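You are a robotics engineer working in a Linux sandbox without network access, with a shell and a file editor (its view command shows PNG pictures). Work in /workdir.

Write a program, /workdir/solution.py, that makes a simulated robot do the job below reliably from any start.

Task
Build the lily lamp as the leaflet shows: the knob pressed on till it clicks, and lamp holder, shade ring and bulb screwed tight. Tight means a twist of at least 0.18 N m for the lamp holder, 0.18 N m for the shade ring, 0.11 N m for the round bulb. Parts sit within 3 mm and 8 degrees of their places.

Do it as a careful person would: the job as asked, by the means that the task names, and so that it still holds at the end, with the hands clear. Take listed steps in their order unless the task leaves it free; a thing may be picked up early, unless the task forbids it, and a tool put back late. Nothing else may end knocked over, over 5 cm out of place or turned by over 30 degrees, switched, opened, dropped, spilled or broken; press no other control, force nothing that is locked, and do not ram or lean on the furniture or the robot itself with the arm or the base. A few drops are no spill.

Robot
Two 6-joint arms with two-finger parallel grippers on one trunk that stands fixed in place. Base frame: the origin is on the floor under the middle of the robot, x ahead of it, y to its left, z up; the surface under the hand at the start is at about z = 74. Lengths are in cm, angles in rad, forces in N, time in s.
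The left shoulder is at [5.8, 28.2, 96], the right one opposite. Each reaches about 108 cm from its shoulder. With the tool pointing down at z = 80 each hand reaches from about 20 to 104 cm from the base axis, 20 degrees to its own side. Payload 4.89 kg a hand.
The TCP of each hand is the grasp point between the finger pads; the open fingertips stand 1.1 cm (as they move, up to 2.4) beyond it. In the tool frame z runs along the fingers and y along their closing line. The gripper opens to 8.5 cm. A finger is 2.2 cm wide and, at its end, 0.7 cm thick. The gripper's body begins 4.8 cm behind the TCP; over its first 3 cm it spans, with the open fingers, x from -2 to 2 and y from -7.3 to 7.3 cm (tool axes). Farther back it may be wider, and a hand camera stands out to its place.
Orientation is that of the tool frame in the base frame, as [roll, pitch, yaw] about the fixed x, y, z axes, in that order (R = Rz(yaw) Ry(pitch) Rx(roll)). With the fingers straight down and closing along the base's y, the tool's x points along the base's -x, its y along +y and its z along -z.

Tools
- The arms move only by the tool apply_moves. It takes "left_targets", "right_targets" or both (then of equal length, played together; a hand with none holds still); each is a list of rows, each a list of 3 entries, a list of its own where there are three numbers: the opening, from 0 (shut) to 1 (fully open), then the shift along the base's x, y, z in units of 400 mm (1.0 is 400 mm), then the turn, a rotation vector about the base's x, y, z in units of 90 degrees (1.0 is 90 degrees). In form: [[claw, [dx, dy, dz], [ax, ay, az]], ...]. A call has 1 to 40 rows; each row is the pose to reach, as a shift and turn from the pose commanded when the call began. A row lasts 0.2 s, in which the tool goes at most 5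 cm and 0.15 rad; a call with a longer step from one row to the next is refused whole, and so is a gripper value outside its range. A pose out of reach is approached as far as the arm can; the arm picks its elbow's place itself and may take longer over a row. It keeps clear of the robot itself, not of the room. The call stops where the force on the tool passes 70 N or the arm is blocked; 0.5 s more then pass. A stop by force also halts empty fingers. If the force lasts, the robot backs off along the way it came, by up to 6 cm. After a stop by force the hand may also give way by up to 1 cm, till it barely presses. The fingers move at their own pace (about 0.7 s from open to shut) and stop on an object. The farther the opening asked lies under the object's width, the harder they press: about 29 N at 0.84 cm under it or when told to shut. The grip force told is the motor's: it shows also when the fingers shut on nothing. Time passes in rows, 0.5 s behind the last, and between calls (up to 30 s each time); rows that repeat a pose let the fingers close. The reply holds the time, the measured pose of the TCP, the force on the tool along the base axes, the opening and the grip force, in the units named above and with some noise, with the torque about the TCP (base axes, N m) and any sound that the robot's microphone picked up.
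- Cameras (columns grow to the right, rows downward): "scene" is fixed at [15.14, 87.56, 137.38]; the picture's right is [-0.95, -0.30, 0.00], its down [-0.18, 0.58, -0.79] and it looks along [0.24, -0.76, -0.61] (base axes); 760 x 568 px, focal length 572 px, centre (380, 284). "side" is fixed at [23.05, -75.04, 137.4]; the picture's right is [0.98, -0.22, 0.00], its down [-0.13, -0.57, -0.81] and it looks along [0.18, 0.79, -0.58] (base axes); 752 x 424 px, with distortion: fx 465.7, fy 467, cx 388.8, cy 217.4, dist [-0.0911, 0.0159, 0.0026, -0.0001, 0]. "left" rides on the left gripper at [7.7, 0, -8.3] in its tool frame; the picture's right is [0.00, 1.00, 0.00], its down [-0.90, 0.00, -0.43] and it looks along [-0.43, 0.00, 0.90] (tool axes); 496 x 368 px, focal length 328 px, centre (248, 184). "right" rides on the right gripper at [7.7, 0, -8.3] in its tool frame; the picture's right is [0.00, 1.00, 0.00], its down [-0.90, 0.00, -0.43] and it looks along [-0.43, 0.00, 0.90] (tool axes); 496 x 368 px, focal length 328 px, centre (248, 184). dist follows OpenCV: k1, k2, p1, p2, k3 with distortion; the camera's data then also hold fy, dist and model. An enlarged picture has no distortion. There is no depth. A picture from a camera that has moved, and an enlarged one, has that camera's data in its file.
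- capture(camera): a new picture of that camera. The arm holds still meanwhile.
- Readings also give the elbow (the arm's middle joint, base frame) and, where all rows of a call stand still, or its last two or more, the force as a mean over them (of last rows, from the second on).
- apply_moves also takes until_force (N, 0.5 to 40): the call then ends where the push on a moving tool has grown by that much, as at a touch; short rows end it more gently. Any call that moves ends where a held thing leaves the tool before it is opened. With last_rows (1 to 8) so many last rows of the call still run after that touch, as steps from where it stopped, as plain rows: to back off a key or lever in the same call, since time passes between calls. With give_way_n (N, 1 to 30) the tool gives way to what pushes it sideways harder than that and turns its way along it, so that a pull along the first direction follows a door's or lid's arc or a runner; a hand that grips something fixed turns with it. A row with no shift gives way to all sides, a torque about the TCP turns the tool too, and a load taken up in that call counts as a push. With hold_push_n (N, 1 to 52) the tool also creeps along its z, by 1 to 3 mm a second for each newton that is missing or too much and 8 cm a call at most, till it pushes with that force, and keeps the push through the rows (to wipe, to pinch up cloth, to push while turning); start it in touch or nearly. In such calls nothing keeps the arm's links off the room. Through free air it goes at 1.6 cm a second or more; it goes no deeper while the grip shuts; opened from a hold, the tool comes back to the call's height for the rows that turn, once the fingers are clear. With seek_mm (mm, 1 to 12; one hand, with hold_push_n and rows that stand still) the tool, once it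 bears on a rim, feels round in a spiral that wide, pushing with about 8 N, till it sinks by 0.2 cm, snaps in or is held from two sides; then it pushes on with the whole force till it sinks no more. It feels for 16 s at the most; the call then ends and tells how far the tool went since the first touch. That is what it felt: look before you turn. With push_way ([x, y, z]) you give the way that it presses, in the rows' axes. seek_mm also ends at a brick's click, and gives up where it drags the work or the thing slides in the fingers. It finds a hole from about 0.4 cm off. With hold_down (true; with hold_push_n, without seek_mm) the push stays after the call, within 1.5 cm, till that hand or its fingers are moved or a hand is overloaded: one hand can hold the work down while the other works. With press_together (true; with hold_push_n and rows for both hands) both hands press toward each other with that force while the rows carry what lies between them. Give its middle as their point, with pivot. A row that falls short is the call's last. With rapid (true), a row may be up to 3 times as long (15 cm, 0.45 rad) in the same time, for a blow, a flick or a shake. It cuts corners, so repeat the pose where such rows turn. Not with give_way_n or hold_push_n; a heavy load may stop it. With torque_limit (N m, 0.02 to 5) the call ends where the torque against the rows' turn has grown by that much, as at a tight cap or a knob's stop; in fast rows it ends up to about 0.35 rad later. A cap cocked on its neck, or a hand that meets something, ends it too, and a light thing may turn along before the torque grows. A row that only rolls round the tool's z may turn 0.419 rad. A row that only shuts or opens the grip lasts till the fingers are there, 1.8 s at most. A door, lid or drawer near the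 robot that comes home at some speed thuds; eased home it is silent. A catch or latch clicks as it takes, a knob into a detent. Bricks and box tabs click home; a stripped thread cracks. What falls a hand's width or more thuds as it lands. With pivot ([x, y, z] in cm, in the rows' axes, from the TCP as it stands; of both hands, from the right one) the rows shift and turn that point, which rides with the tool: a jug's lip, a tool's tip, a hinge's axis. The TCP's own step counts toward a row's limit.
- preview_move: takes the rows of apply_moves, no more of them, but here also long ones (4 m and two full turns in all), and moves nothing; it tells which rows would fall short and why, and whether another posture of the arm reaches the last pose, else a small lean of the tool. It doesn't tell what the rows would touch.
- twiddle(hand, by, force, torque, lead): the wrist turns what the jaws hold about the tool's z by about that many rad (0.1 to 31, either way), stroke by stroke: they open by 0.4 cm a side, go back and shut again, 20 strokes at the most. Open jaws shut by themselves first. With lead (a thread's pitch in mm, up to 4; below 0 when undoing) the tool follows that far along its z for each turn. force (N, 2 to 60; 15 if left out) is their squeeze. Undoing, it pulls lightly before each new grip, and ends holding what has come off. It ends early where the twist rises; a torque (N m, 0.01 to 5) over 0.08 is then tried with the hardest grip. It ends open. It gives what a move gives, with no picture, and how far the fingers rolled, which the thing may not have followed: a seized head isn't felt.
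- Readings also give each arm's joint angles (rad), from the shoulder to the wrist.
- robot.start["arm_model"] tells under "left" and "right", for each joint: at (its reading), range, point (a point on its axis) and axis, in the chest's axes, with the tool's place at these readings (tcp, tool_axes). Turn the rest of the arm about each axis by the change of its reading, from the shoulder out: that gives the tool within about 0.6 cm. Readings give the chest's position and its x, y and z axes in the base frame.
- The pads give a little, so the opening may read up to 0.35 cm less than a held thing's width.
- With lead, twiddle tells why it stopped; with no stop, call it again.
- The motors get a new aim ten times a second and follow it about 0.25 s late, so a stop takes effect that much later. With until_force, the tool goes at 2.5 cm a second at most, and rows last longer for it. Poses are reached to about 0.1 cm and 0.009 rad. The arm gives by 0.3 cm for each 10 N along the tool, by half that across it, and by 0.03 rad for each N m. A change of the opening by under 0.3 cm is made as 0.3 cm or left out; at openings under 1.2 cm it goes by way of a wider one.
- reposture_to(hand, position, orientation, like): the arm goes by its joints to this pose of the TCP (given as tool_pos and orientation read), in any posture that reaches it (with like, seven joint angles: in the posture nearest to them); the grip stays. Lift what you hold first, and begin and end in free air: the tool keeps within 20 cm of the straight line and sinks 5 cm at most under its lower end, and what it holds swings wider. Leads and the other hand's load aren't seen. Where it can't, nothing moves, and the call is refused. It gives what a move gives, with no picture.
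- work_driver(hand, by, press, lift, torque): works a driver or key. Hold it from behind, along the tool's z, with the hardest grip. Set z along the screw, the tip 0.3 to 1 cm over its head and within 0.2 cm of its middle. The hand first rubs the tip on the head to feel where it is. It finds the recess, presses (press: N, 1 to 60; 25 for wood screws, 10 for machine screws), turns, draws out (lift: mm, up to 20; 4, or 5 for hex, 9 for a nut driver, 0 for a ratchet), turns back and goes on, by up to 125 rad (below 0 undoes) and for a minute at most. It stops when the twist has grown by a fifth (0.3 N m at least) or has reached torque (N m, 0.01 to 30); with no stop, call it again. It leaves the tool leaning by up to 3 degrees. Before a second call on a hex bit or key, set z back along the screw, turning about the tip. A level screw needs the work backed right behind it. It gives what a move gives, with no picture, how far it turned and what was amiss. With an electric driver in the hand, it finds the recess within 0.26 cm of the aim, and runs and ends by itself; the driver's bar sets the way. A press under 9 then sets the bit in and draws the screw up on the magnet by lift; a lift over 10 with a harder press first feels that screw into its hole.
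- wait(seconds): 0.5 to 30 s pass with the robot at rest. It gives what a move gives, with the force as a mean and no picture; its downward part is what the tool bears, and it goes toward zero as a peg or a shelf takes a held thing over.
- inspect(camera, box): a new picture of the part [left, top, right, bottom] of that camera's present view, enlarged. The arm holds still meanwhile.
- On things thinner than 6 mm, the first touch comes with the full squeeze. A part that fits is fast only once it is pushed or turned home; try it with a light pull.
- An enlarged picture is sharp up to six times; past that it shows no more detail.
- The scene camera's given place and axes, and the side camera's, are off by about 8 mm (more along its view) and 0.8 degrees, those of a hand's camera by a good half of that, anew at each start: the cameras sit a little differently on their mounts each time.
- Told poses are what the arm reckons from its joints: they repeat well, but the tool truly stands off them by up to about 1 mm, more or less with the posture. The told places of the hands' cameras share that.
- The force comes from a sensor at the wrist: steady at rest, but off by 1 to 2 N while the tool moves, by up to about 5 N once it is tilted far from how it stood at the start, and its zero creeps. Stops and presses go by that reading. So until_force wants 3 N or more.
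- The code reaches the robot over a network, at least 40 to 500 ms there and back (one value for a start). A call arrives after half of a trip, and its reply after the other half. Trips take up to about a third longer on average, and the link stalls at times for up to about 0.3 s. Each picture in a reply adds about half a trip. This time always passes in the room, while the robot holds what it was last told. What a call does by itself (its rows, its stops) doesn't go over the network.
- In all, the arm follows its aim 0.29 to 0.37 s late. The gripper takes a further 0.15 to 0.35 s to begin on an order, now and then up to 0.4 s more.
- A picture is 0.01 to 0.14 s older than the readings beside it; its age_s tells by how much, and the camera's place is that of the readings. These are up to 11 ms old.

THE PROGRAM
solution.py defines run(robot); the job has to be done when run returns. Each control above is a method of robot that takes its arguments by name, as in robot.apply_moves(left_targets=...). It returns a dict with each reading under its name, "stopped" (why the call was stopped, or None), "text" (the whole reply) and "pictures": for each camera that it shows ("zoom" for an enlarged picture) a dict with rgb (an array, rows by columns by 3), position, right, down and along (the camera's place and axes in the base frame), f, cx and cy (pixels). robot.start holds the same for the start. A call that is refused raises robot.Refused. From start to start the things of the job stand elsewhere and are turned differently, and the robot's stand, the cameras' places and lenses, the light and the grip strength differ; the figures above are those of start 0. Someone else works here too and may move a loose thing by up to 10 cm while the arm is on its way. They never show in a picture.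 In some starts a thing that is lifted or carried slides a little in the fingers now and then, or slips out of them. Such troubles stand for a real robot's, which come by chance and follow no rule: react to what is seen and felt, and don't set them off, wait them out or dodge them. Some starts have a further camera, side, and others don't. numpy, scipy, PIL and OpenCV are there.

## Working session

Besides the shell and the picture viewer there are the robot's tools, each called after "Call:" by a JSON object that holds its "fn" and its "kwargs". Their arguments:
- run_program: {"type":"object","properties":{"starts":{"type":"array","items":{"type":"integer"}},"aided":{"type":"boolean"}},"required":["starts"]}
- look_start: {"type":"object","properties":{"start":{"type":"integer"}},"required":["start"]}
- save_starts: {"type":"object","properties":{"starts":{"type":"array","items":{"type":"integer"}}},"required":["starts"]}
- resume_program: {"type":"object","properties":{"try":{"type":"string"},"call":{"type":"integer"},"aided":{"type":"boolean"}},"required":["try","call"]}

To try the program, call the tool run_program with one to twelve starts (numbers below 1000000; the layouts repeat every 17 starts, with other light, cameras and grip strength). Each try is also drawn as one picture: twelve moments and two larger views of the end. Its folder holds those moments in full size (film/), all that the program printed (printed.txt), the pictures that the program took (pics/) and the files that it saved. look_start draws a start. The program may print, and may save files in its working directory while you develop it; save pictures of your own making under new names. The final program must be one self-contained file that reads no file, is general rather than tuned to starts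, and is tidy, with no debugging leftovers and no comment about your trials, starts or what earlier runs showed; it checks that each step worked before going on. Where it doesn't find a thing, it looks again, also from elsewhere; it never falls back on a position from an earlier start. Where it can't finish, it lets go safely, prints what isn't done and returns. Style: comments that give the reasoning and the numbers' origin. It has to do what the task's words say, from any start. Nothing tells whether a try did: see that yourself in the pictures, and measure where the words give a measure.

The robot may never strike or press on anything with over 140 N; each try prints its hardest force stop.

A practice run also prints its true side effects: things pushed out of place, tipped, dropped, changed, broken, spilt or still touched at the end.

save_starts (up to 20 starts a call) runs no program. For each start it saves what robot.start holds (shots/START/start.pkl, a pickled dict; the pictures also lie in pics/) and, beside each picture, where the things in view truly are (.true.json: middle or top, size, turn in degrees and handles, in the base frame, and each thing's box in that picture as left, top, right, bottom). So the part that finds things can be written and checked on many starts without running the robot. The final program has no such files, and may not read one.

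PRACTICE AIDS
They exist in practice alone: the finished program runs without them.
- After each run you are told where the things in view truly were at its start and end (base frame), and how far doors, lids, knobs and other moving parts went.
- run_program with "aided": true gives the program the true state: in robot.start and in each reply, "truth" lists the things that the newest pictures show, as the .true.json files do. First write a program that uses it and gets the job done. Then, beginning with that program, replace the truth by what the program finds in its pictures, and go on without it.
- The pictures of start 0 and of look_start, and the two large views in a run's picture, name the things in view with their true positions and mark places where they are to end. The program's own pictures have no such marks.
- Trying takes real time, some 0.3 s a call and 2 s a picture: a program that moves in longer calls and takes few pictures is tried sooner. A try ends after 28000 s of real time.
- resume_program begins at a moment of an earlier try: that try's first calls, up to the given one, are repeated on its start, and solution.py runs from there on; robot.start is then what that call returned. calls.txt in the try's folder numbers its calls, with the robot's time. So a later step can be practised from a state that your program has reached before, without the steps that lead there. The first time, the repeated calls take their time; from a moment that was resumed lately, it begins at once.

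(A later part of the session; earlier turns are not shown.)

```bash
cd /workdir; cat dev/src/40_find.py
```

```text
# ------------------------------------------------------------------ finding things

def find_board(views):
    """The board's pose from overviews: the rectangle of its size that is yellower within than without."""
    share = np.linspace(-1, 1, 25)[:, None]
    sides = [(np.array(normal), np.array(normal[::-1])) for normal in ((1, 0), (-1, 0), (0, 1), (0, -1))]
    rim = np.vstack([(normal + share * along) * BOARD_HALF for normal, along in sides])
    outward = np.repeat([normal for normal, _ in sides], len(share), axis=0)
    places = np.stack(np.meshgrid(np.arange(30.0, 90), np.arange(-25.0, 30)), -1).reshape(-1, 1, 2)
    best, board = 0.0, None
    for yaw in np.arange(-12, 13, 3) * DEG:
        score = 0
        for view in views:
            yellow = np.where(view.fingers, np.nan, cv2.blur(view.tones[..., 2], (5, 5)))
            samples = []
            for aside in (-1.5, 1.5):
                flat = places + (rim + aside * outward) @ rot((0, 0, yaw))[:2, :2].T
                pixels = view.project(np.dstack([flat, np.full(flat.shape[:2], BOARD_LEVEL)])).astype(np.float32)
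                samples.append(cv2.remap(yellow, pixels, None, cv2.INTER_NEAREST, borderValue=np.nan))
            score = score + np.nan_to_num(np.clip(samples[0] - samples[1], -0.35, 0.35)).mean(1)
        if score.max() > best:
            best, board = score.max(), upright((*places[score.argmax(), 0], BOARD_LEVEL), yaw)
    # The step to the table is 0.35, and two overviews see most of the rim.
    return fit_board(views, board, (1.5, 0.7, 0.4)) if best > 0.15 else None


def fit_board(views, board, reaches):
    def placed(x):
        return shift(x[0], x[1]) @ board @ spin(z=x[2])

    return placed(fit_edges(lambda x: [(view, BOARD, placed(x), ()) for view in views], (2, 2, 0.05), reaches)[0])


def balance(view, board):
    """Learns a camera's colours from the board and from the table at its ends. The white
    whorl differs from the table by so little that it has to be told relative to that."""
    camera, outside = view.camera, np.abs(view.over(board, BOARD_LEVEL)) - BOARD_HALF
    on_board = (outside.max(-1) < -1.5) & ~view.fingers
    wood = on_board & (norm(view.tones[..., 1:] - np.median(view.tones[on_board], axis=0)[1:]) < 0.06)
    camera.gains = BOARD_RGB / np.median(view.rgb[wood], axis=0)
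    table = (np.abs(outside.max(-1) - 3) < 1.5) & (view.paint_distances["table"] < 3) & (view.rgb.max(-1) < 240)
    if table.sum() > 300:
        offset = (np.median(view.colours()[table], axis=0) - PAINTS["table"][0]) * [0, 1, 1]
        camera.paints.update({name: (PAINTS[name][0] + offset, PAINTS[name][1]) for name in ("table", "white")})


def ground_level(board, points):
    """The height of what lies under these points: the board or the table."""
    on_board = np.all(np.abs(carry(inverse(board), points)[..., :2]) < BOARD_HALF, axis=-1)
    return np.where(on_board, BOARD_LEVEL, TABLE_LEVEL)


@functools.lru_cache(maxsize=None)
def attitudes(kind):
    """Rotations about 18 degrees apart that cover all ways for a part to stand, lean or lie."""
    spins = np.arange(0, kind.period - 1e-6, min(kind.period / 6, 15 * DEG)) if kind.period else [0.0]
    return np.array([rot((tilt * np.cos(way), tilt * np.sin(way), 0)) @ rot((0, 0, turn)) for tilt in kind.tilts
                     for way in np.linspace(0, TURN, max(1, round(20 * np.sin(tilt))), endpoint=False)
                     for turn in spins])


def about_middle(kind, axes, middles):
    """The poses of a part with these axes and middles."""
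    poses = np.tile(np.eye(4), (len(axes), 1, 1))
    poses[:, :3, :3], poses[:, :3, 3] = axes, middles - axes @ kind.shape.middle
    return poses


def depth_below_middle(kind, axes):
    return -((kind.shape.points - kind.shape.middle) @ axes[..., 2, :].T).min(0)


def match_outlines(view, likeness, kind, poses, slack):
    """How well a part's outline at each of these poses, which share their middle, matches the likeness,
    at the best shift of up to slack (in part radii). Half of a score is for standing out against a band
    around it, half for leaving nothing nearby unexplained. Gives the scores and the shifts in pixels."""
    shape, size = kind.shape, 14     # the picture is scaled till the part's radius is 14 pixels
    middle = carry(inverse(view.eye) @ poses[0], shape.middle)
    centre, scale = view.pixels(middle), shape.radius * view.focal / middle[2] / size
    half, slack = size + 6, int(slack * size)
    steps = scale * np.arange(-half - slack, half + slack + 1)
    window = cv2.remap(cv2.GaussianBlur(likeness, (0, 0), 0.4 * scale),
                       (np.dstack(np.meshgrid(steps, steps)) + centre).astype(np.float32), None,
                       cv2.INTER_LINEAR, borderValue=UNSEEN)
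    side = 2 * half + 1
    patches = np.lib.stride_tricks.sliding_window_view(window, (side, side)).reshape(-1, side * side)

    M = (inverse(view.eye) @ poses).astype(np.float32)
    cloud = shape.cloud(round(shape.radius / size / 1.5, 2)).astype(np.float32)
    seen = cloud[(cloud[:, 2] >= kind.painted[0]) & (cloud[:, 2] <= kind.painted[1])] @ M[:, :3, :3].transpose(0, 2, 1) + M[:, None, :3, 3]
    column, row = np.moveaxis(np.clip(np.round((view.pixels(seen) - centre) / scale) + half, 2, side - 3).astype(int), -1, 0)
    within = np.zeros((len(poses), side, side), np.uint8)
    within[np.arange(len(poses))[:, None], row, column] = 1
    band = cv2.dilate(within.reshape(-1, side), np.ones((5, 5))).reshape(within.shape) - within
    within, band = (mask.reshape(len(poses), -1).astype(np.float32) for mask in (within, band))
    contrast = (within / within.sum(1, keepdims=True) - band / band.sum(1, keepdims=True)) @ patches.T
    within -= within.mean(1, keepdims=True)
    spread = norm(within)[:, None]
    scores = (contrast + within @ patches.T / spread / np.maximum(spread, side * patches.std(1))) / 2
    row, column = np.divmod(scores.argmax(1), 2 * slack + 1)
    return scores.max(1), scale * (np.stack([column, row], 1) - slack)


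def colour_share(thing, views, board, screens):
    """How much the pictures have a thing's own colour where they should show it, from 0 to 1."""
    kind, values = thing.kind, []
    cloud = kind.shape.cloud(round(kind.shape.radius / 12, 2))
    points = carry(thing.pose, cloud[(cloud[:, 2] >= kind.painted[0]) & (cloud[:, 2] <= kind.painted[1])])
    for view in views:
        column, row = np.round(view.project(points[view.shows(points, [thing.model] + screens)])).astype(int).T
        values.extend(view.likeness(kind, board)[row, column])
    return np.mean(values) if values else 0.0


def guesses(view, likeness, kind, pixel, level):
    """The best (score, thing) near a pixel for each of the ways to rest on a level:
    upright, leaning, lying and upside down."""
    axes = attitudes(kind)
    heights = level + depth_below_middle(kind, axes)
    scores, shifts = match_outlines(view, likeness, kind, about_middle(kind, axes, view.on_level(pixel, heights[0])), 0.6)
    ways = np.digitize(np.arccos(np.clip(axes[:, 2, 2], -1, 1)), np.array([9, 45, 135]) * DEG)
    found = []
    for way in np.unique(ways):
        i = np.where(ways == way, scores, -1).argmax()
        middle = view.on_level(pixel + shifts[i], heights[i])
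        found.append((scores[i], Thing(kind, pose(middle - axes[i] @ kind.shape.middle, axes[i]))))
    return found


def spots(view, likeness, kind, level, count):
    """The pixels that stand out most in the likeness, at the size of this kind of part."""
    radius = kind.shape.radius * view.focal / (view.eye[2, 3] - level)
    shrink = max(1.0, radius / 6)
    small = cv2.resize(likeness, None, fx=1 / shrink, fy=1 / shrink, interpolation=cv2.INTER_AREA)
    near, far = (cv2.GaussianBlur(small, (0, 0), share * radius / shrink) for share in (0.55, 1.5))
    response = near - far
    peaks = np.argwhere((response >= cv2.dilate(response, np.ones((7, 7)))) & (response > 0.06))
    peaks = peaks[np.argsort(-response[tuple(peaks.T)])[:count]]
    return (peaks[:, ::-1] + 0.5) * shrink - 0.5


def fit_thing(thing, views, screens, doubt, reaches, frame=None):
    """Moves a thing till its edges fit, and tells how well they do. The doubts are for shifts along
    and turns about the axes of the frame, which is upright in the thing's middle if not given."""
    frame = pose(thing.middle) if frame is None else frame
    within = inverse(frame) @ thing.pose

    def placed(x):
        return frame @ pose(x[:3], rot(x[3:])) @ within

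    x, worth = fit_edges(lambda x: [(view, thing.kind.shape, placed(x), screens) for view in views], doubt, reaches)
    return Thing(thing.kind, placed(x)), (worth.mean() if len(worth) > 10 else 0.0)


def search(views, kind, count, board, known):
    """Looks through pictures from above for so many parts of a kind, beside the known things."""
    found = []
    for view in views:
        likeness = view.likeness(kind, board)
        likeness[view.covered([thing.model for thing in known])] = 0.1
        # Beyond the table's near edge, 5 cm from the board's, floor and stand mimic dark parts.
        beyond = view.over(board, TABLE_LEVEL)[..., 0] < -BOARD_HALF[0] - 5
        likeness[beyond] = np.minimum(likeness[beyond], UNSEEN)
        for pixel in spots(view, likeness, kind, BOARD_LEVEL, count + 2):
            level = float(ground_level(board, view.on_level(pixel, BOARD_LEVEL)))
            for score, thing in guesses(view, likeness, kind, pixel, level):
                # Most parts rest the usual way, and the leaflet behind the board has pictures of them all.
                behind = carry(inverse(board), thing.middle)[0] > BOARD_HALF[0]
                found.append((score - 0.06 * (abs(tilt_of(thing.pose) - kind.tilts[0]) > 0.1) - 0.25 * behind, view, thing))
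    chosen = []
    for score, view, thing in sorted(found, key=lambda entry: -entry[0]):
        if score > 0.3 and len(chosen) < count and all(
                norm(thing.middle - other.middle) > max(2.1, 0.7 * kind.shape.radius) for other in chosen):
            lean = 1e-3 if tilt_of(thing.pose) < 0.1 else 0.1
            chosen.append(fit_thing(thing, [view], [], (0.5, 0.5, 0.05, lean, lean, 0.1), (0.4, 0.2))[0])
    return chosen


def suggestions(views, maps, kind, middle):
    """A few clearly different poses for a part near a middle that match its outline in all views."""
    axes, total, normal, pull = attitudes(kind), 0, 0, 0
    for view, likeness in zip(views, maps):
        scores, shifts = match_outlines(view, likeness, kind, about_middle(kind, axes, middle), 0.7)
        rays = view.rays(view.project(middle) + shifts)
        across = np.eye(3) - rays[:, :, None] * rays[:, None]
        total, normal, pull = total + scores / len(views), normal + across, pull + across @ view.eye[:3, 3]
    poses = about_middle(kind, axes, np.linalg.solve(normal, pull[..., None])[..., 0])    # where the rays meet
    telling, chosen = ([0, 2] if kind is LEAF else [2]), []
    for i in np.argsort(-total):
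        if len(chosen) < 5 and total[i] > total.max() - 0.2 and all(
                (axes[i] * T[:3, :3]).sum(0)[telling].min() < np.cos(30 * DEG) for T in chosen):
            chosen.append(poses[i])
    return [Thing(kind, T) for T in chosen]


def measure(thing, views, board, others):
    """A part's exact pose from close pictures out of different directions, or None if they
    don't show it. Every way to rest is tried, since from above they look much alike."""
    kind, screens = thing.kind, [other.model for other in others]
    maps = [np.where(v.covered(screens), UNSEEN, v.likeness(kind, board)) for v in views]

    def judged(guess, reaches):
        fitted, worth = fit_thing(guess, views, screens, (0.5, 0.5, 0.5, 0.2, 0.2, 0.2), reaches)
        outline = np.mean([match_outlines(v, m, kind, fitted.pose[None], 0.15)[0][0] for v, m in zip(views, maps)])
        return worth + outline, outline, fitted

    tries = [judged(guess, (0.6, 0.3, 0.15, 0.08, 0.05)) for guess in suggestions(views, maps, kind, thing.middle)]
    _, outline, best = max(tries, key=lambda entry: entry[0])
    if tilt_of(best.pose) > 4 * DEG:
        # A shadow's edge can hold a tilted part's fit off by some degrees; new starts shake it loose.
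        tries += [judged(Thing(kind, pose(best.middle, rot(turn)) @ shift(*-best.middle) @ best.pose), (0.3, 0.15, 0.08, 0.05))
                  for turn in 10 * DEG * np.vstack([np.eye(3), -np.eye(3)])]
        _, outline, best = max(tries, key=lambda entry: entry[0])
    return settle(best, views, board, screens) if outline > 0.25 else None


def resting(kind, axes, place, level):
    """A part with these axes, its middle over a place and its lowest point on a level."""
    middle = np.append(place[:2], level + depth_below_middle(kind, axes))
    return Thing(kind, pose(middle - axes @ kind.shape.middle, axes))


def settle(thing, views, board, screens):
    """Pictures from above tell tilt and height least well. So a part that is close to
    standing or lying flat on the board or the table is taken to do just that."""
    kind = thing.kind
    if kind.reversible and tilt_of(thing.pose) > np.pi / 2:
        thing = Thing(kind, thing.pose @ turned_over(kind))
    tilt, cloud = tilt_of(thing.pose), thing.cloud()
    levels = np.unique(ground_level(board, cloud))
    level = levels[np.abs(levels - cloud[:, 2].min()).argmin()]
    if tilt < 4 * DEG and abs(level - cloud[:, 2].min()) < 0.3:
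        flat = 0.0
    elif kind.lying and abs(tilt - kind.lying) < 14 * DEG and len(levels) == 1:
        flat = kind.lying
    else:
        return thing
    axes = rot(unit(between(UP, thing.pose[:3, 2])) * (flat - tilt)) @ thing.pose[:3, :3]
    return fit_thing(resting(kind, axes, thing.middle, level), views, screens,
                     (0.2, 0.2, 1e-4, 1e-5, 1e-5, 0.1), (0.15, 0.08, 0.04))[0]


def turned_over(kind):
    return shift(z=kind.height) @ spin(x=np.pi)
```

```bash
cd /workdir; cat dev/src/50_plan.py
```

```text
# ------------------------------------------------------------------ keeping clear

CORNERS = np.array(list(itertools.product((-1, 1), repeat=3)))
JOINT_RADIUS = 6.0      # of balls round the joints of the wrist
LEAST_ROOM = 0.3        # three times the error of the arm and of what is measured


def box_distances(coordinates, gap):
    """How far each of the hand's boxes is from points, whose x, y and z in the tool's frame are given."""
    middles, halves = hand_boxes(round(gap, 1))
    return np.sqrt(sum(np.maximum(np.abs(along - middle[:, None]) - half[:, None], 0) ** 2
                       for along, middle, half in zip(coordinates, middles.T, halves.T)))


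class Room:
    """What the hand must keep clear of. The fingertips may come close to what they work
    on (near); everything else of the hand, and all other things (far), want more room."""

    def __init__(self, board, near, far):
        self.board = board
        rim = BOARD.cloud(0.4)
        rim = rim[(rim[:, 2] == 0) & np.any(np.abs(rim[:, :2]) > BOARD_HALF - 0.01, axis=1)]
        close = np.vstack([carry(board, rim)] + [thing.cloud() for thing in near])
        self.points = np.asfortranarray(np.vstack([close] + [thing.cloud() for thing in far]))
        self.is_near = np.arange(len(self.points)) < len(close)
        self.tree = cKDTree(self.points)

    def headroom(self, points):
        """How far points are from the ground and from the zones of things that aren't measured:
        the leaflet, which leans back from just behind the board and ends at z = 100.5; the potted
        flowers beyond the board's far right corner; and the robot's own trunk."""
        x, y, _ = np.moveaxis(carry(inverse(self.board), points), -1, 0)
        z = points[..., 2]
        leaflet = np.maximum(0.89 * (BOARD_HALF[0] + 0.5 + 0.5 * (z - TABLE_LEVEL) - x), z - 101.5)
        flowers = np.max([24 - x, y + 46, z - 110], axis=0)
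        trunk = np.maximum(points[..., 0] - 14, z - 112)
        return np.min([z - ground_level(self.board, points), leaflet, flowers, trunk], axis=0)

    def hand_room(self, T, gap):
        """The room round the hand at T, up to 4 cm; below zero if even the fingertips lack theirs."""
        middles, halves = hand_boxes(round(gap, 1))
        free = self.headroom(carry(T, middles[:, None] + halves[:, None] * CORNERS)).min(1)
        tips, rest = free[:4].min(), min(free[4:].min(), 4.0)
        x, y, z = local = (T[:3, :3].T @ (self.points - T[:3, 3]).T).astype(np.float32)
        around = (np.abs(x - 2) < 12) & (np.abs(y) < 12) & (np.abs(z + 13) < 20)
        if around.any():
            distances = box_distances(local[:, around], gap)
            to_tips, near = distances[:4].min(0), self.is_near[around]
            tips = min(tips, to_tips[near].min(initial=4))
            rest = min(rest, to_tips[~near].min(initial=4), distances[4:].min())
        return rest if tips > 0.08 else -1.0

    def way_room(self, poses, gap):
        """The least room round the hand along a way."""
        least = np.inf
        for T in poses:
            least = min(least, self.hand_room(T, gap))
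            if least < LEAST_ROOM:
                break
        return least

    def room_for(self, points):
        return min(self.tree.query(points, distance_upper_bound=8)[0].min(), self.headroom(points).min())

    def suits(self, arm, T):
        """Whether the arm reaches T with its wrist clear."""
        return arm.reaches(T) and self.room_for(arm.solve(T)[1]) > JOINT_RADIUS


# ---------------------------------------------------------------- planning a grip

# For each kind: the width that the pads close on; the heights on the part, best first, that the pads'
# lowest corner may come down to (over the petals' necks, over the holder's flange); and the directions
# in which they can close (on a whorl between the petals).
ALL_ROUND, BETWEEN_PETALS = np.arange(0, 360, 15), np.arange(30, 360, 60)
GRIPS = {KNOB: (2.2, (0.3,), ALL_ROUND), SLEEVE: (2.18, (0.7, 0.3), ALL_ROUND),
         LEAF: (2.37, (0.2, 0.45), ALL_ROUND), CALYX: (2.58, (0.5,), np.arange(0, 360, 18)),
         HOLDER: (2.72, (2.2,), ALL_ROUND), RING: (4.16, (0.25, 0.5), ALL_ROUND),
         BULB: (2 * GLOBE_RADIUS, (GLOBE_HEIGHT - 1,), ALL_ROUND),
         LARGE: (4.1, (0.5,), BETWEEN_PETALS), MEDIUM: (4.1, (0.5,), BETWEEN_PETALS), SMALL: (4.1, (0.5,), BETWEEN_PETALS)}
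PLAY = 0.9              # how much wider than a part the fingers open
STEEPEST = 65 * DEG     # beyond this lean the wrist comes down to the table
FARTHEST_ACROSS = 30    # farther to the other side, a hand meets the other arm


def width_of(kind):
    return GRIPS[kind][0]


def grip(kind, closing, lean, floor, lying):
    """The tool's pose in a part's frame: closing across its axis in the given direction, and
    leaning from that axis about the closing line."""
    tip, slant = tip_reach(width_of(kind)), abs(lean)
    axes = spin(z=closing - np.pi / 2) @ spin(y=-lean) @ FINGERS_DOWN
    if kind is BULB:
        return shift(z=GLOBE_HEIGHT) @ axes @ shift(z=GLOBE_HEIGHT - floor - tip)
    if slant > np.pi / 2:
        return turned_over(kind) @ grip(kind, -closing, np.sign(lean) * (np.pi - slant), 0.3, lying)
    # A leaning pad covers most of a low hub if its lowest corner is near the part's axis. On a lying
    # part its other corner (the pad is 2.2 wide) has to stay 0.2 over the ground.
    aside = max(0.3, 1.1 - 1.55 * slant, (2.2 * np.cos(slant) - width_of(kind) / 2 + 0.2) if lying else 0)
    corners = carry(axes, [(-1.1, 0, tip), (1.1, 0, tip)])
    lowest, other = corners[np.argsort(corners[:, 2])]
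    return pose(unit((lowest - other) * [1, 1, 0]) * aside + floor * UP - lowest) @ axes


def grips(kind, tilt, straight):
    """All grips on a part that is so tilted, each with a cost. A straight grip has the tool along its axis."""
    _, floors, closings = GRIPS[kind]
    leans = [0.0] if straight else np.unique(np.round(np.append(np.arange(-170, 180, 10) * DEG, [tilt, -tilt]), 3))
    rolls = np.arange(-90, 90, 30) * DEG if kind is BULB and not straight else [0.0]    # a ball takes any
    for closing, lean, roll, (rank, floor) in itertools.product(closings * DEG, leans, rolls, enumerate(floors)):
        yield 0.15 * rank + 0.3 * abs(roll), grip(kind, closing, lean, floor, tilt > 60 * DEG) @ spin(z=roll)


def spares_petals(kind, G):
    """Whether the shut fingers touch only the hub. If they met a petal, they would turn the part."""
    cloud = kind.shape.cloud(0.15)
    reach = norm(cloud[:, :2])
    petals = cloud[(reach > width_of(kind) / 2 + 0.1) & (reach < 4.5)]
    return not kind.period or box_distances(carry(inverse(G), petals).T, width_of(kind)).min() > 0.08


def grip_centre(kind):
    """The place on a part's axis that lies between the pads."""
    floor = GRIPS[kind][1][0]
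    return UP * (GLOBE_HEIGHT if kind is BULB else (floor + min(kind.height, floor + 2)) / 2)


def squared(thing):
    """The frames to lay grips out in. A round part's is turned so that x points downhill, which makes
    one closing line level; a reversible part has one for each end."""
    T = thing.pose
    if not thing.kind.period:
        T = pose(T[:3, 3], rot(between(UP, T[:3, 2])) @ rot((0, 0, np.arctan2(T[1, 2], T[0, 2]) * (tilt_of(T) > 0.01))))
    return [T, T @ turned_over(thing.kind)] if thing.kind.reversible and tilt_of(T) > 45 * DEG else [T]


def lean_of(tool):
    return np.pi - tilt_of(tool)


def way_in(P, threaded):
    """The poses on the way to a grip P: a start, a place to look from, and one just over it.
    The way runs along the fingers, or along the rod if the part is threaded onto that."""
    over = shift(z=2) @ P
    return [shift(z=back) @ over if threaded else over @ shift(z=-back) for back in (9, 4.5, 0)]


def above(T, heights=(0, 1.5, 3.5, 6, 9, 12, 16)):
    return [shift(z=height) @ T for height in heights]


class Plan:
    """A hand, a part with the tool's pose on it (both in the base frame), and where the part goes."""

    def __init__(self, arm, thing, pick, goal, cost):
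        self.arm, self.thing, self.pick, self.goal, self.cost = arm, thing, pick, goal, cost


def best_plan(arms, thing, goals, pick_room, place_room, lamp_room, straight=False, shunned=()):
    """The cheapest grip that can take a thing and bring it to one of the goal poses, or None.
    Leaning costs, so does little room, and so does reaching over to the other arm's side.

    The goals differ only by turns about the upright. pick_room has the thing in it; lamp_room and
    place_room haven't. Plans like the shunned ones have failed before."""
    kind, gap = thing.kind, width_of(thing.kind) + PLAY
    options = []
    for T in squared(thing):
        for cost, G in grips(kind, tilt_of(T), straight):
            at_pick, at_goal = lean_of(T @ G), lean_of(goals[0] @ G)
            if max(at_pick, at_goal) < STEEPEST:
                # Fingers that close on a slope push the part along before they both hold it.
                options.append((cost + at_pick ** 2 + at_goal ** 2 + at_goal + 2 * (T @ G)[2, 1] ** 2, T, G))

    rooms = {}

    def room_to_place(Q):
        key = np.round(Q, 2).tobytes()
        if key not in rooms:
            rooms[key] = min(place_room.hand_room(Q, gap - PLAY), place_room.way_room(above(Q), gap))
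        return rooms[key]

    best = None
    for cost, T, G in sorted(options, key=lambda option: option[0]):
        if best and cost + 0.15 > best.cost:
            break
        if not spares_petals(kind, G) or not any(room_to_place(goal @ G) >= LEAST_ROOM for goal in goals):
            continue
        P = T @ G
        path = way_in(P, thing.threaded)
        path += above(path[0], (4, 8, 13))
        able = [arm for arm in arms if arm.sign * P[1, 3] < FARTHEST_ACROSS and all(pick_room.suits(arm, X) for X in [P] + path[:4])
                and not any(plan.arm is arm and norm(rotvec(P @ inverse(plan.pick))) < 0.3
                            and norm(P[:3, 3] - plan.pick[:3, 3]) < 2 for plan in shunned)]
        room = pick_room.way_room([P] + path, gap) if able else 0
        if room < LEAST_ROOM or not (thing.threaded or all(
                lamp_room.room_for(carry(X @ inverse(P), thing.cloud(0.6))) > 0.2 for X in path)):
            continue
        for arm, goal in itertools.product(able, goals):
            Q = goal @ G
            total = (cost + 0.3 / min(room, 2) + 0.01 * max(0, arm.sign * P[1, 3] + 5))
            if (best and total + 0.15 > best.cost) or not arm.reaches(Q):
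                continue
            total += 0.01 * abs(arm.roll_at(P) - arm.roll_at(Q)) + 0.3 * max(0, abs(arm.roll_at(Q)) - 2.5, abs(arm.roll_at(P)) - 2.5)
            if room_to_place(Q) < LEAST_ROOM:
                continue
            total += 0.3 / min(room_to_place(Q), 2)
            if (best is None or total < best.cost) and all(place_room.suits(arm, X) for X in above(Q, (0, 16))):
                best = Plan(arm, Thing(kind, T, thing.threaded), P, goal, total)
    return best


def alike(kind, T):
    """The poses in which a part would look as it does at T; for a round part, a choice of them."""
    return [T @ spin(z=turn) for turn in np.arange(0, TURN - 1e-6, kind.period or 15 * DEG)]
```

```bash
cd /workdir; cat dev/src/60_bench.py
```

```text
# --------------------------------------------------------------------- the leaflet

class Step:
    """A step of the leaflet. Heights are those of the part's underside over the foot's: where it sits,
    and where it first meets a rim or its thread. A screwed part has a twist that the task asks
    for and a twist to aim at."""

    def __init__(self, kind, height, entry, yaw=0, place=(0, 0), twist=None):
        self.kind, self.twist, self.depth = kind, twist, entry - height
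        self.seat = upright((*place, height), yaw * DEG)


# The turns are read off the leaflet's view from above, relative to the knob. The twists aim at least
# 0.06 N m over what is asked, four times the noise in reading them. The holder gets the most: ring
# and bulb pass their twist on to it, and if it gave way it would take the whorls round.
HOLDER_TOP = 14.2 + HOLDER.height
STEPS = [Step(KNOB, FOOT_TOP, FOOT_TOP + SHAFT_LENGTH, place=SHAFT[:2]),
         Step(SLEEVE, 2.2, ROD_TOP), Step(LEAF, 5.0, ROD_TOP, 200),
         Step(SLEEVE, 6.2, ROD_TOP), Step(LEAF, 9.0, ROD_TOP, 20),
         Step(SLEEVE, 10.2, ROD_TOP), Step(CALYX, 13.0, ROD_TOP),
         Step(HOLDER, 14.2, 14.7, twist=(0.18, 0.34)),
         Step(LARGE, 14.8, HOLDER_TOP), Step(MEDIUM, 16.0, HOLDER_TOP, 30), Step(SMALL, 17.2, HOLDER_TOP),
         Step(RING, 18.4, 18.9, twist=(0.18, 0.245)), Step(BULB, 17.5, 18.35, twist=(0.11, 0.17))]

# Large parts of a plain colour are looked for first, so that they can't be taken for smaller ones.
SEARCH_ORDER = (LARGE, MEDIUM, SMALL, CALYX, LEAF, BULB, HOLDER, RING, KNOB, SLEEVE)


# ------------------------------------------------------------ looking at the bench

class Hand(Arm):
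    """An arm with its camera, and with its load: a thing whose pose is told in the tool's frame."""

    def __init__(self, link, side):
        super().__init__(link, side)
        self.camera, self.load = Camera(), None
        self.home = self.rolled(pose((42, -58 * self.sign, 112)) @ FINGERS_DOWN, 0)

    def held(self, tool):
        return Thing(self.load.kind, tool @ self.load.pose)

    def look(self, at=None, half=None):
        """A picture; if a place is given, enlarged to reach half cm above and below it."""
        if at is None:
            picture = self.link.call("capture", camera=self.side)["pictures"][self.side]
        else:
            seen = carry(inverse(self.pose @ self.camera.mount), at)
            size = np.minimum(PICTURE_SIZE, 2 * PICTURE_FOCAL * half / seen[2] * PICTURE_SIZE / PICTURE_SIZE[1])
            corner = np.clip((PICTURE_SIZE - size) / 2 + PICTURE_FOCAL * seen[:2] / seen[2], 0, PICTURE_SIZE - size)
            box = np.concatenate([corner, corner + size]).astype(int).tolist()
            picture = self.link.call("inspect", camera=self.side, box=box)["pictures"]["zoom"]
        return View(self.camera, picture, self.pose, self.gap)

    def gaze(self, at, distance, bearing, slant, pixel=(248, 130)):
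        """The tool's pose for a look at a place, from a bearing and so far off the upright. The
        usual pixel lies clear of the fingers, 16 degrees from their direction."""
        T = upright((0, 0, 0), bearing + np.pi) @ spin(y=16 * DEG - slant) @ FINGERS_DOWN
        ray = unit(np.append((pixel - PICTURE_SIZE / 2) / PICTURE_FOCAL, 1))
        return shift(*(at - carry(T @ self.camera.mount, distance * ray))) @ T


def raised(T, height):
    return shift(z=max(0.0, height - T[2, 3])) @ T


class Bench:
    """What is known of the board, the lamp and the loose parts, and the looks that find it out."""

    def __init__(self, link):
        self.hands = [Hand(link, side) for side in ("left", "right")]
        self.board = self.foot = None
        self.mounted = []           # the parts on the lamp, in the foot's frame
        self.loose = []
        self.sighted_by = None      # the hand that has last measured the lamp's place
        self.astray = False         # whether the lamp wasn't where it was expected

    @property
    def lamp(self):
        return assembled(self.foot, self.mounted)

    @property
    def fixtures(self):
        return [Thing(kind, self.board @ T) for kind, T in FIXTURES]

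    @property
    def coming(self):
        """The next step's part in its place, as a list. It is kept clear of, as it may already be there."""
        return [Thing(step.kind, self.foot @ step.seat) for step in STEPS[len(self.mounted):][:1]]

    def others(self, thing):
        return [other for other in self.lamp + self.coming + self.fixtures + self.loose if other is not thing]

    def around(self, thing, loose):
        """The things that may hide this one or be taken for it; not the foot, if it lies on that."""
        on_foot = int(norm((thing.middle - self.foot[:3, 3])[:2]) < FOOT_RADIUS)
        return [other for other in self.lamp[on_foot:] + self.fixtures + loose
                if other is not thing and norm(other.middle - thing.middle) < 25]

    def needed(self, kind):
        return sum(step.kind is kind for step in STEPS[len(self.mounted):])

    # ---- getting about

    def travel(self, hand, B):
        """Straight up, across and straight down to B. The way across is over the lamp's top,
        so it stays free even if somebody has moved things. The other hand makes room first."""
        for other in self.hands:
            if other is not hand:
                self.park(other)
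        self.cross(hand, B)

    def park(self, hand):
        if norm(hand.pose[:3, 3] - hand.home[:3, 3]) > 2:
            self.cross(hand, hand.home)

    def cross(self, hand, B):
        A, room = hand.pose, Room(self.board, [], self.lamp + self.coming)
        below = max(T[2, 3] - hand.held(T).cloud()[:, 2].min() for T in (A, B)) if hand.load else 0
        lowest = room.points[:, 2].max() + max(below, 3) + 2
        for height in lowest + np.arange(0, 25, 4):
            ends = raised(A, height), raised(B, height)
            across = hand.arc(*ends)
            if across and all(room.hand_room(T, hand.gap) > 1 and room.room_for(hand.solve(T)[1]) > JOINT_RADIUS
                              for T in across):
                return hand.follow(hand.line(A, ends[0]) + across + hand.line(ends[1], B))
        raise Setback(f"the {hand.side} arm has no free way")

    def close_views(self, hands, at, half, marks, screens, slant):
        """Two enlarged pictures of a place by one hand, from at least 28 degrees apart. The marks
        should show past the screens; the first picture is taken near the given slant."""
        room, distance = Room(self.board, [], self.others(None)), max(24, 3 * half)
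        triangles = np.vstack([carry(thing.pose, thing.kind.shape.triangles) for thing in screens])
        options = []
        for hand, tilt, bearing in itertools.product(hands, np.array([0, 15, 30, 45]) * DEG, np.arange(12) * 30 * DEG):
            T = hand.gaze(at, distance, bearing, tilt)
            if hand.reaches(T) and hand.sign * T[1, 3] < FARTHEST_ACROSS:
                eye = T @ hand.camera.mount
                unseen = hidden(carry(inverse(eye), marks), carry(inverse(eye), triangles)).mean()
                options.append((3 * unseen + 0.02 * hand.sign * at[1], tilt, unit(eye[:3, 3] - at), hand, T))
        chosen, roll = [], 0.0
        for wanted in (slant, 30 * DEG):
            for _, _, way, hand, T in sorted(options, key=lambda o: o[0] + abs(o[1] - wanted) + 0.1 * abs(o[3].roll_at(o[4]) - roll)):
                if (all(hand is first and way @ other < np.cos(28 * DEG) for first, other, _ in chosen)
                        and all(room.suits(hand, X) and room.hand_room(X, hand.gap) > 2.5 for X in above(T, (0, 4, 8, 14)))):
                    chosen.append((hand, way, T))
                    roll = hand.roll_at(T)
                    break
        views = []
        for hand, _, T in chosen:
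            self.travel(hand, T)
            views.append(hand.look(at, half))
        return views

    # ---- the first look

    def find_workplace(self):
        """Finds the board and the foot from high above, where nothing can be in the arms' way."""
        for x in (56, 44, 68):
            views = []
            for hand in self.hands:
                T = hand.gaze(np.array([x, 4 - 24 * hand.sign, BOARD_LEVEL]), 66, -hand.sign * np.pi / 2, 0)
                start = raised(hand.pose, 112)
                hand.follow(hand.line(hand.pose, start) + hand.arc(start, T))
                views.append(hand.look())
            self.board = find_board(views)
            if self.board is not None:
                for view in views:
                    balance(view, self.board)
                self.foot = find_lamp(views, self.board, [], 0.0)
            if self.foot is not None:
                return
        raise Setback("the board with the lamp's foot isn't to be seen")

    def calibrate_camera(self, hand):
        """Six looks at the foot, at other rolls, distances, slants and places in the picture."""
        at, views = carry(self.foot, 6 * UP), []
        room = Room(self.board, [], self.lamp)
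        for roll, distance, slant, pixel in ((-2.4, 27, 16, (248, 130)), (-0.8, 36, 16, (130, 110)), (0.8, 27, 16, (330, 130)),
                                             (2.4, 36, 16, (248, 170)), (0, 30, 36, (248, 130)), (0, 30, -4, (248, 130))):
            side = hand.rolled(pose(at + 20 * UP) @ FINGERS_DOWN, roll)[:3, 0]
            T = raised(hand.gaze(at, distance, np.arctan2(side[1], side[0]), slant * DEG, pixel), BOARD_LEVEL + ROD_TOP + 6)
            if room.suits(hand, T) and room.hand_room(T, hand.gap) > 2:
                self.travel(hand, T)
                views.append(hand.look(at, 8))
        foot, _ = calibrate(views, self.foot, (1.0, 0.6, 0.3, 0.15))
        foot, worth = calibrate(views, find_lamp_yaw(views, self.board, foot, []), (0.15, 0.07, 0.04))
        if worth < 0.45:
            hand.camera.mount, self.foot = NOMINAL_MOUNT, None
            raise Setback(f"the foot's pictures don't fit the {hand.side} camera")
        self.foot, self.sighted_by = foot, hand

    # ---- taking stock

    def survey(self, places, height):
        """Pictures straight down on these places of the board's frame."""
        views = []
        for x, y in places:
            at = carry(self.board, (x, y, 0))
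            hand = self.hands[int(y < 0)]
            for bearing in hand.sign * np.array([-90, 180, 90, 0]) * DEG:
                T = hand.gaze(at, height, bearing, 0)
                if hand.reaches(T):
                    self.travel(hand, T)
                    views.append(hand.look())
                    break
        return views

    def lamp_views(self, hand):
        """Close pictures that show the knob's place and the lamp's top, if any can."""
        things = self.lamp + self.coming
        top = max(ROD_TOP, *(thing.pose[2, 3] - BOARD_LEVEL + thing.kind.height for thing in things))
        marks = carry(self.foot, [SHAFT + 1.8 * UP, (0, 0, top + 0.2)])
        return self.close_views([hand], carry(self.foot, 0.5 * top * UP), 0.7 * top, marks, things, 30 * DEG)

    def sight_lamp(self, hand, screens=()):
        """Measures the lamp's place with the hand that is to work on it, so that most
        of that arm's own error cancels. Gives the pictures."""
        views, foot = self.lamp_views(hand), self.foot
        if self.astray:
            foot, _ = fit_lamp(views, foot, [], [], (1, 1, 0.01, 0.01), (1.0, 0.6, 0.3, 0.15))
            foot = find_lamp_yaw(views, self.board, foot, self.mounted)
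        foot, worth = fit_lamp(views, foot, self.mounted, [thing.model for thing in screens],
                               (0.3, 0.3, 0.003, 0.05), (0.4, 0.2, 0.1, 0.05))
        self.correct_foot(foot, len(worth) > 50 and worth.mean() > 0.4)
        self.sighted_by = hand
        return views

    def correct_foot(self, foot, fits):
        """Takes a new measure of the foot's pose. Two pictures tell its turn only to about
        2 degrees, far worse than the six of the calibration, so a smaller change is taken for noise."""
        self.astray = not fits
        if self.astray:
            raise Setback("the lamp isn't where it was")
        turn = wrap(yaw_of(foot) - yaw_of(self.foot))
        self.foot = upright((*foot[:2, 3], BOARD_LEVEL), yaw_of(self.foot) + turn * (abs(turn) > 2.5 * DEG))

    def find_threaded(self, views):
        """The next step's part if close pictures of the lamp show it there, at whatever turn; else None."""
        part, screens, best = self.coming[0], [thing.model for thing in self.lamp], (0.0, None)
        for turn in np.arange(0, part.kind.period + 1e-6, 12 * DEG):
            seen, worth = fit_thing(Thing(part.kind, part.pose @ spin(z=turn)), views, screens,
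                                    (0.1, 0.1, 0.3, 0.03, 0.03, 0.1), (0.5, 0.3, 0.15, 0.08, 0.05))
            if tilt_of(seen.pose) < 6 * DEG and norm((seen.pose - part.pose)[:2, 3]) < 0.4:
                best = max(best, (worth + colour_share(seen, views, self.board, screens), seen), key=lambda entry: entry[0])
            if best[0] > 1.3:
                break
        return Thing(part.kind, best[1].pose, threaded=True) if best[0] > 1.0 else None

    def examine(self, guess, beside):
        """A loose part's exact pose from close by, or None if it isn't there."""
        cloud, near = guess.cloud(0.6), self.around(guess, beside)
        views = self.close_views(self.hands, guess.middle, guess.kind.shape.radius + 1.5,
                                 cloud[::len(cloud) // 30 + 1], self.lamp + near, 0.0)
        return measure(guess, views, self.board, near) if len(views) == 2 else None

    def take_stock(self):
        """Finds the lamp and measures all parts that are still to go onto it. What a
        round of pictures doesn't show is sought in the next, from other places."""
        self.loose = []
        rounds = (([(-4, y) for y in (42, 24, 6, -6, -24, -42)], 42),
                  ([(x, y) for y in (50, 30, 12, -12, -30, -50) for x in (-16, 10)], 42),
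                  ([(x, y) for y in (60, 20, -20, -60) for x in (-10, 20)], 56))
        for number, (places, height) in enumerate(rounds):
            views = self.survey(places, height)
            if number == 0:
                self.board = fit_board(views, self.board, (1.0, 0.4, 0.2))
                self.loose += filter(None, [self.find_threaded(self.find_lamp_again(views))])
            guesses = []
            for kind in SEARCH_ORDER:
                missing = self.needed(kind) - sum(thing.kind is kind for thing in self.loose)
                if missing > 0:     # from the second round on it may also have fallen onto the foot
                    guesses += search(views, kind, missing, self.board, self.lamp[int(number > 0):] + self.loose + guesses)
            guesses.sort(key=lambda guess: guess.middle[1])
            while guesses:
                thing = self.examine(guesses.pop(), self.loose + guesses)
                if thing:
                    self.loose.append(thing)
            if len(self.loose) >= len(STEPS) - len(self.mounted):
                return

    def find_lamp_again(self, views):
        """Finds the lamp in pictures from above, measures its place, and gives the close pictures of it."""
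        foot = find_lamp(views, self.board, self.mounted, yaw_of(self.foot))
        if foot is None:
            raise Setback("the lamp isn't to be seen")
        hand = self.hands[int(foot[1, 3] < 0)]
        if self.astray or norm(foot[:2, 3] - self.foot[:2, 3]) > 1.5:
            self.foot, self.astray = foot, bool(self.mounted)
            if not self.mounted:    # only the calibration tells the turn as finely as the knob needs it
                self.calibrate_camera(hand)
        return self.sight_lamp(hand, self.coming)
```

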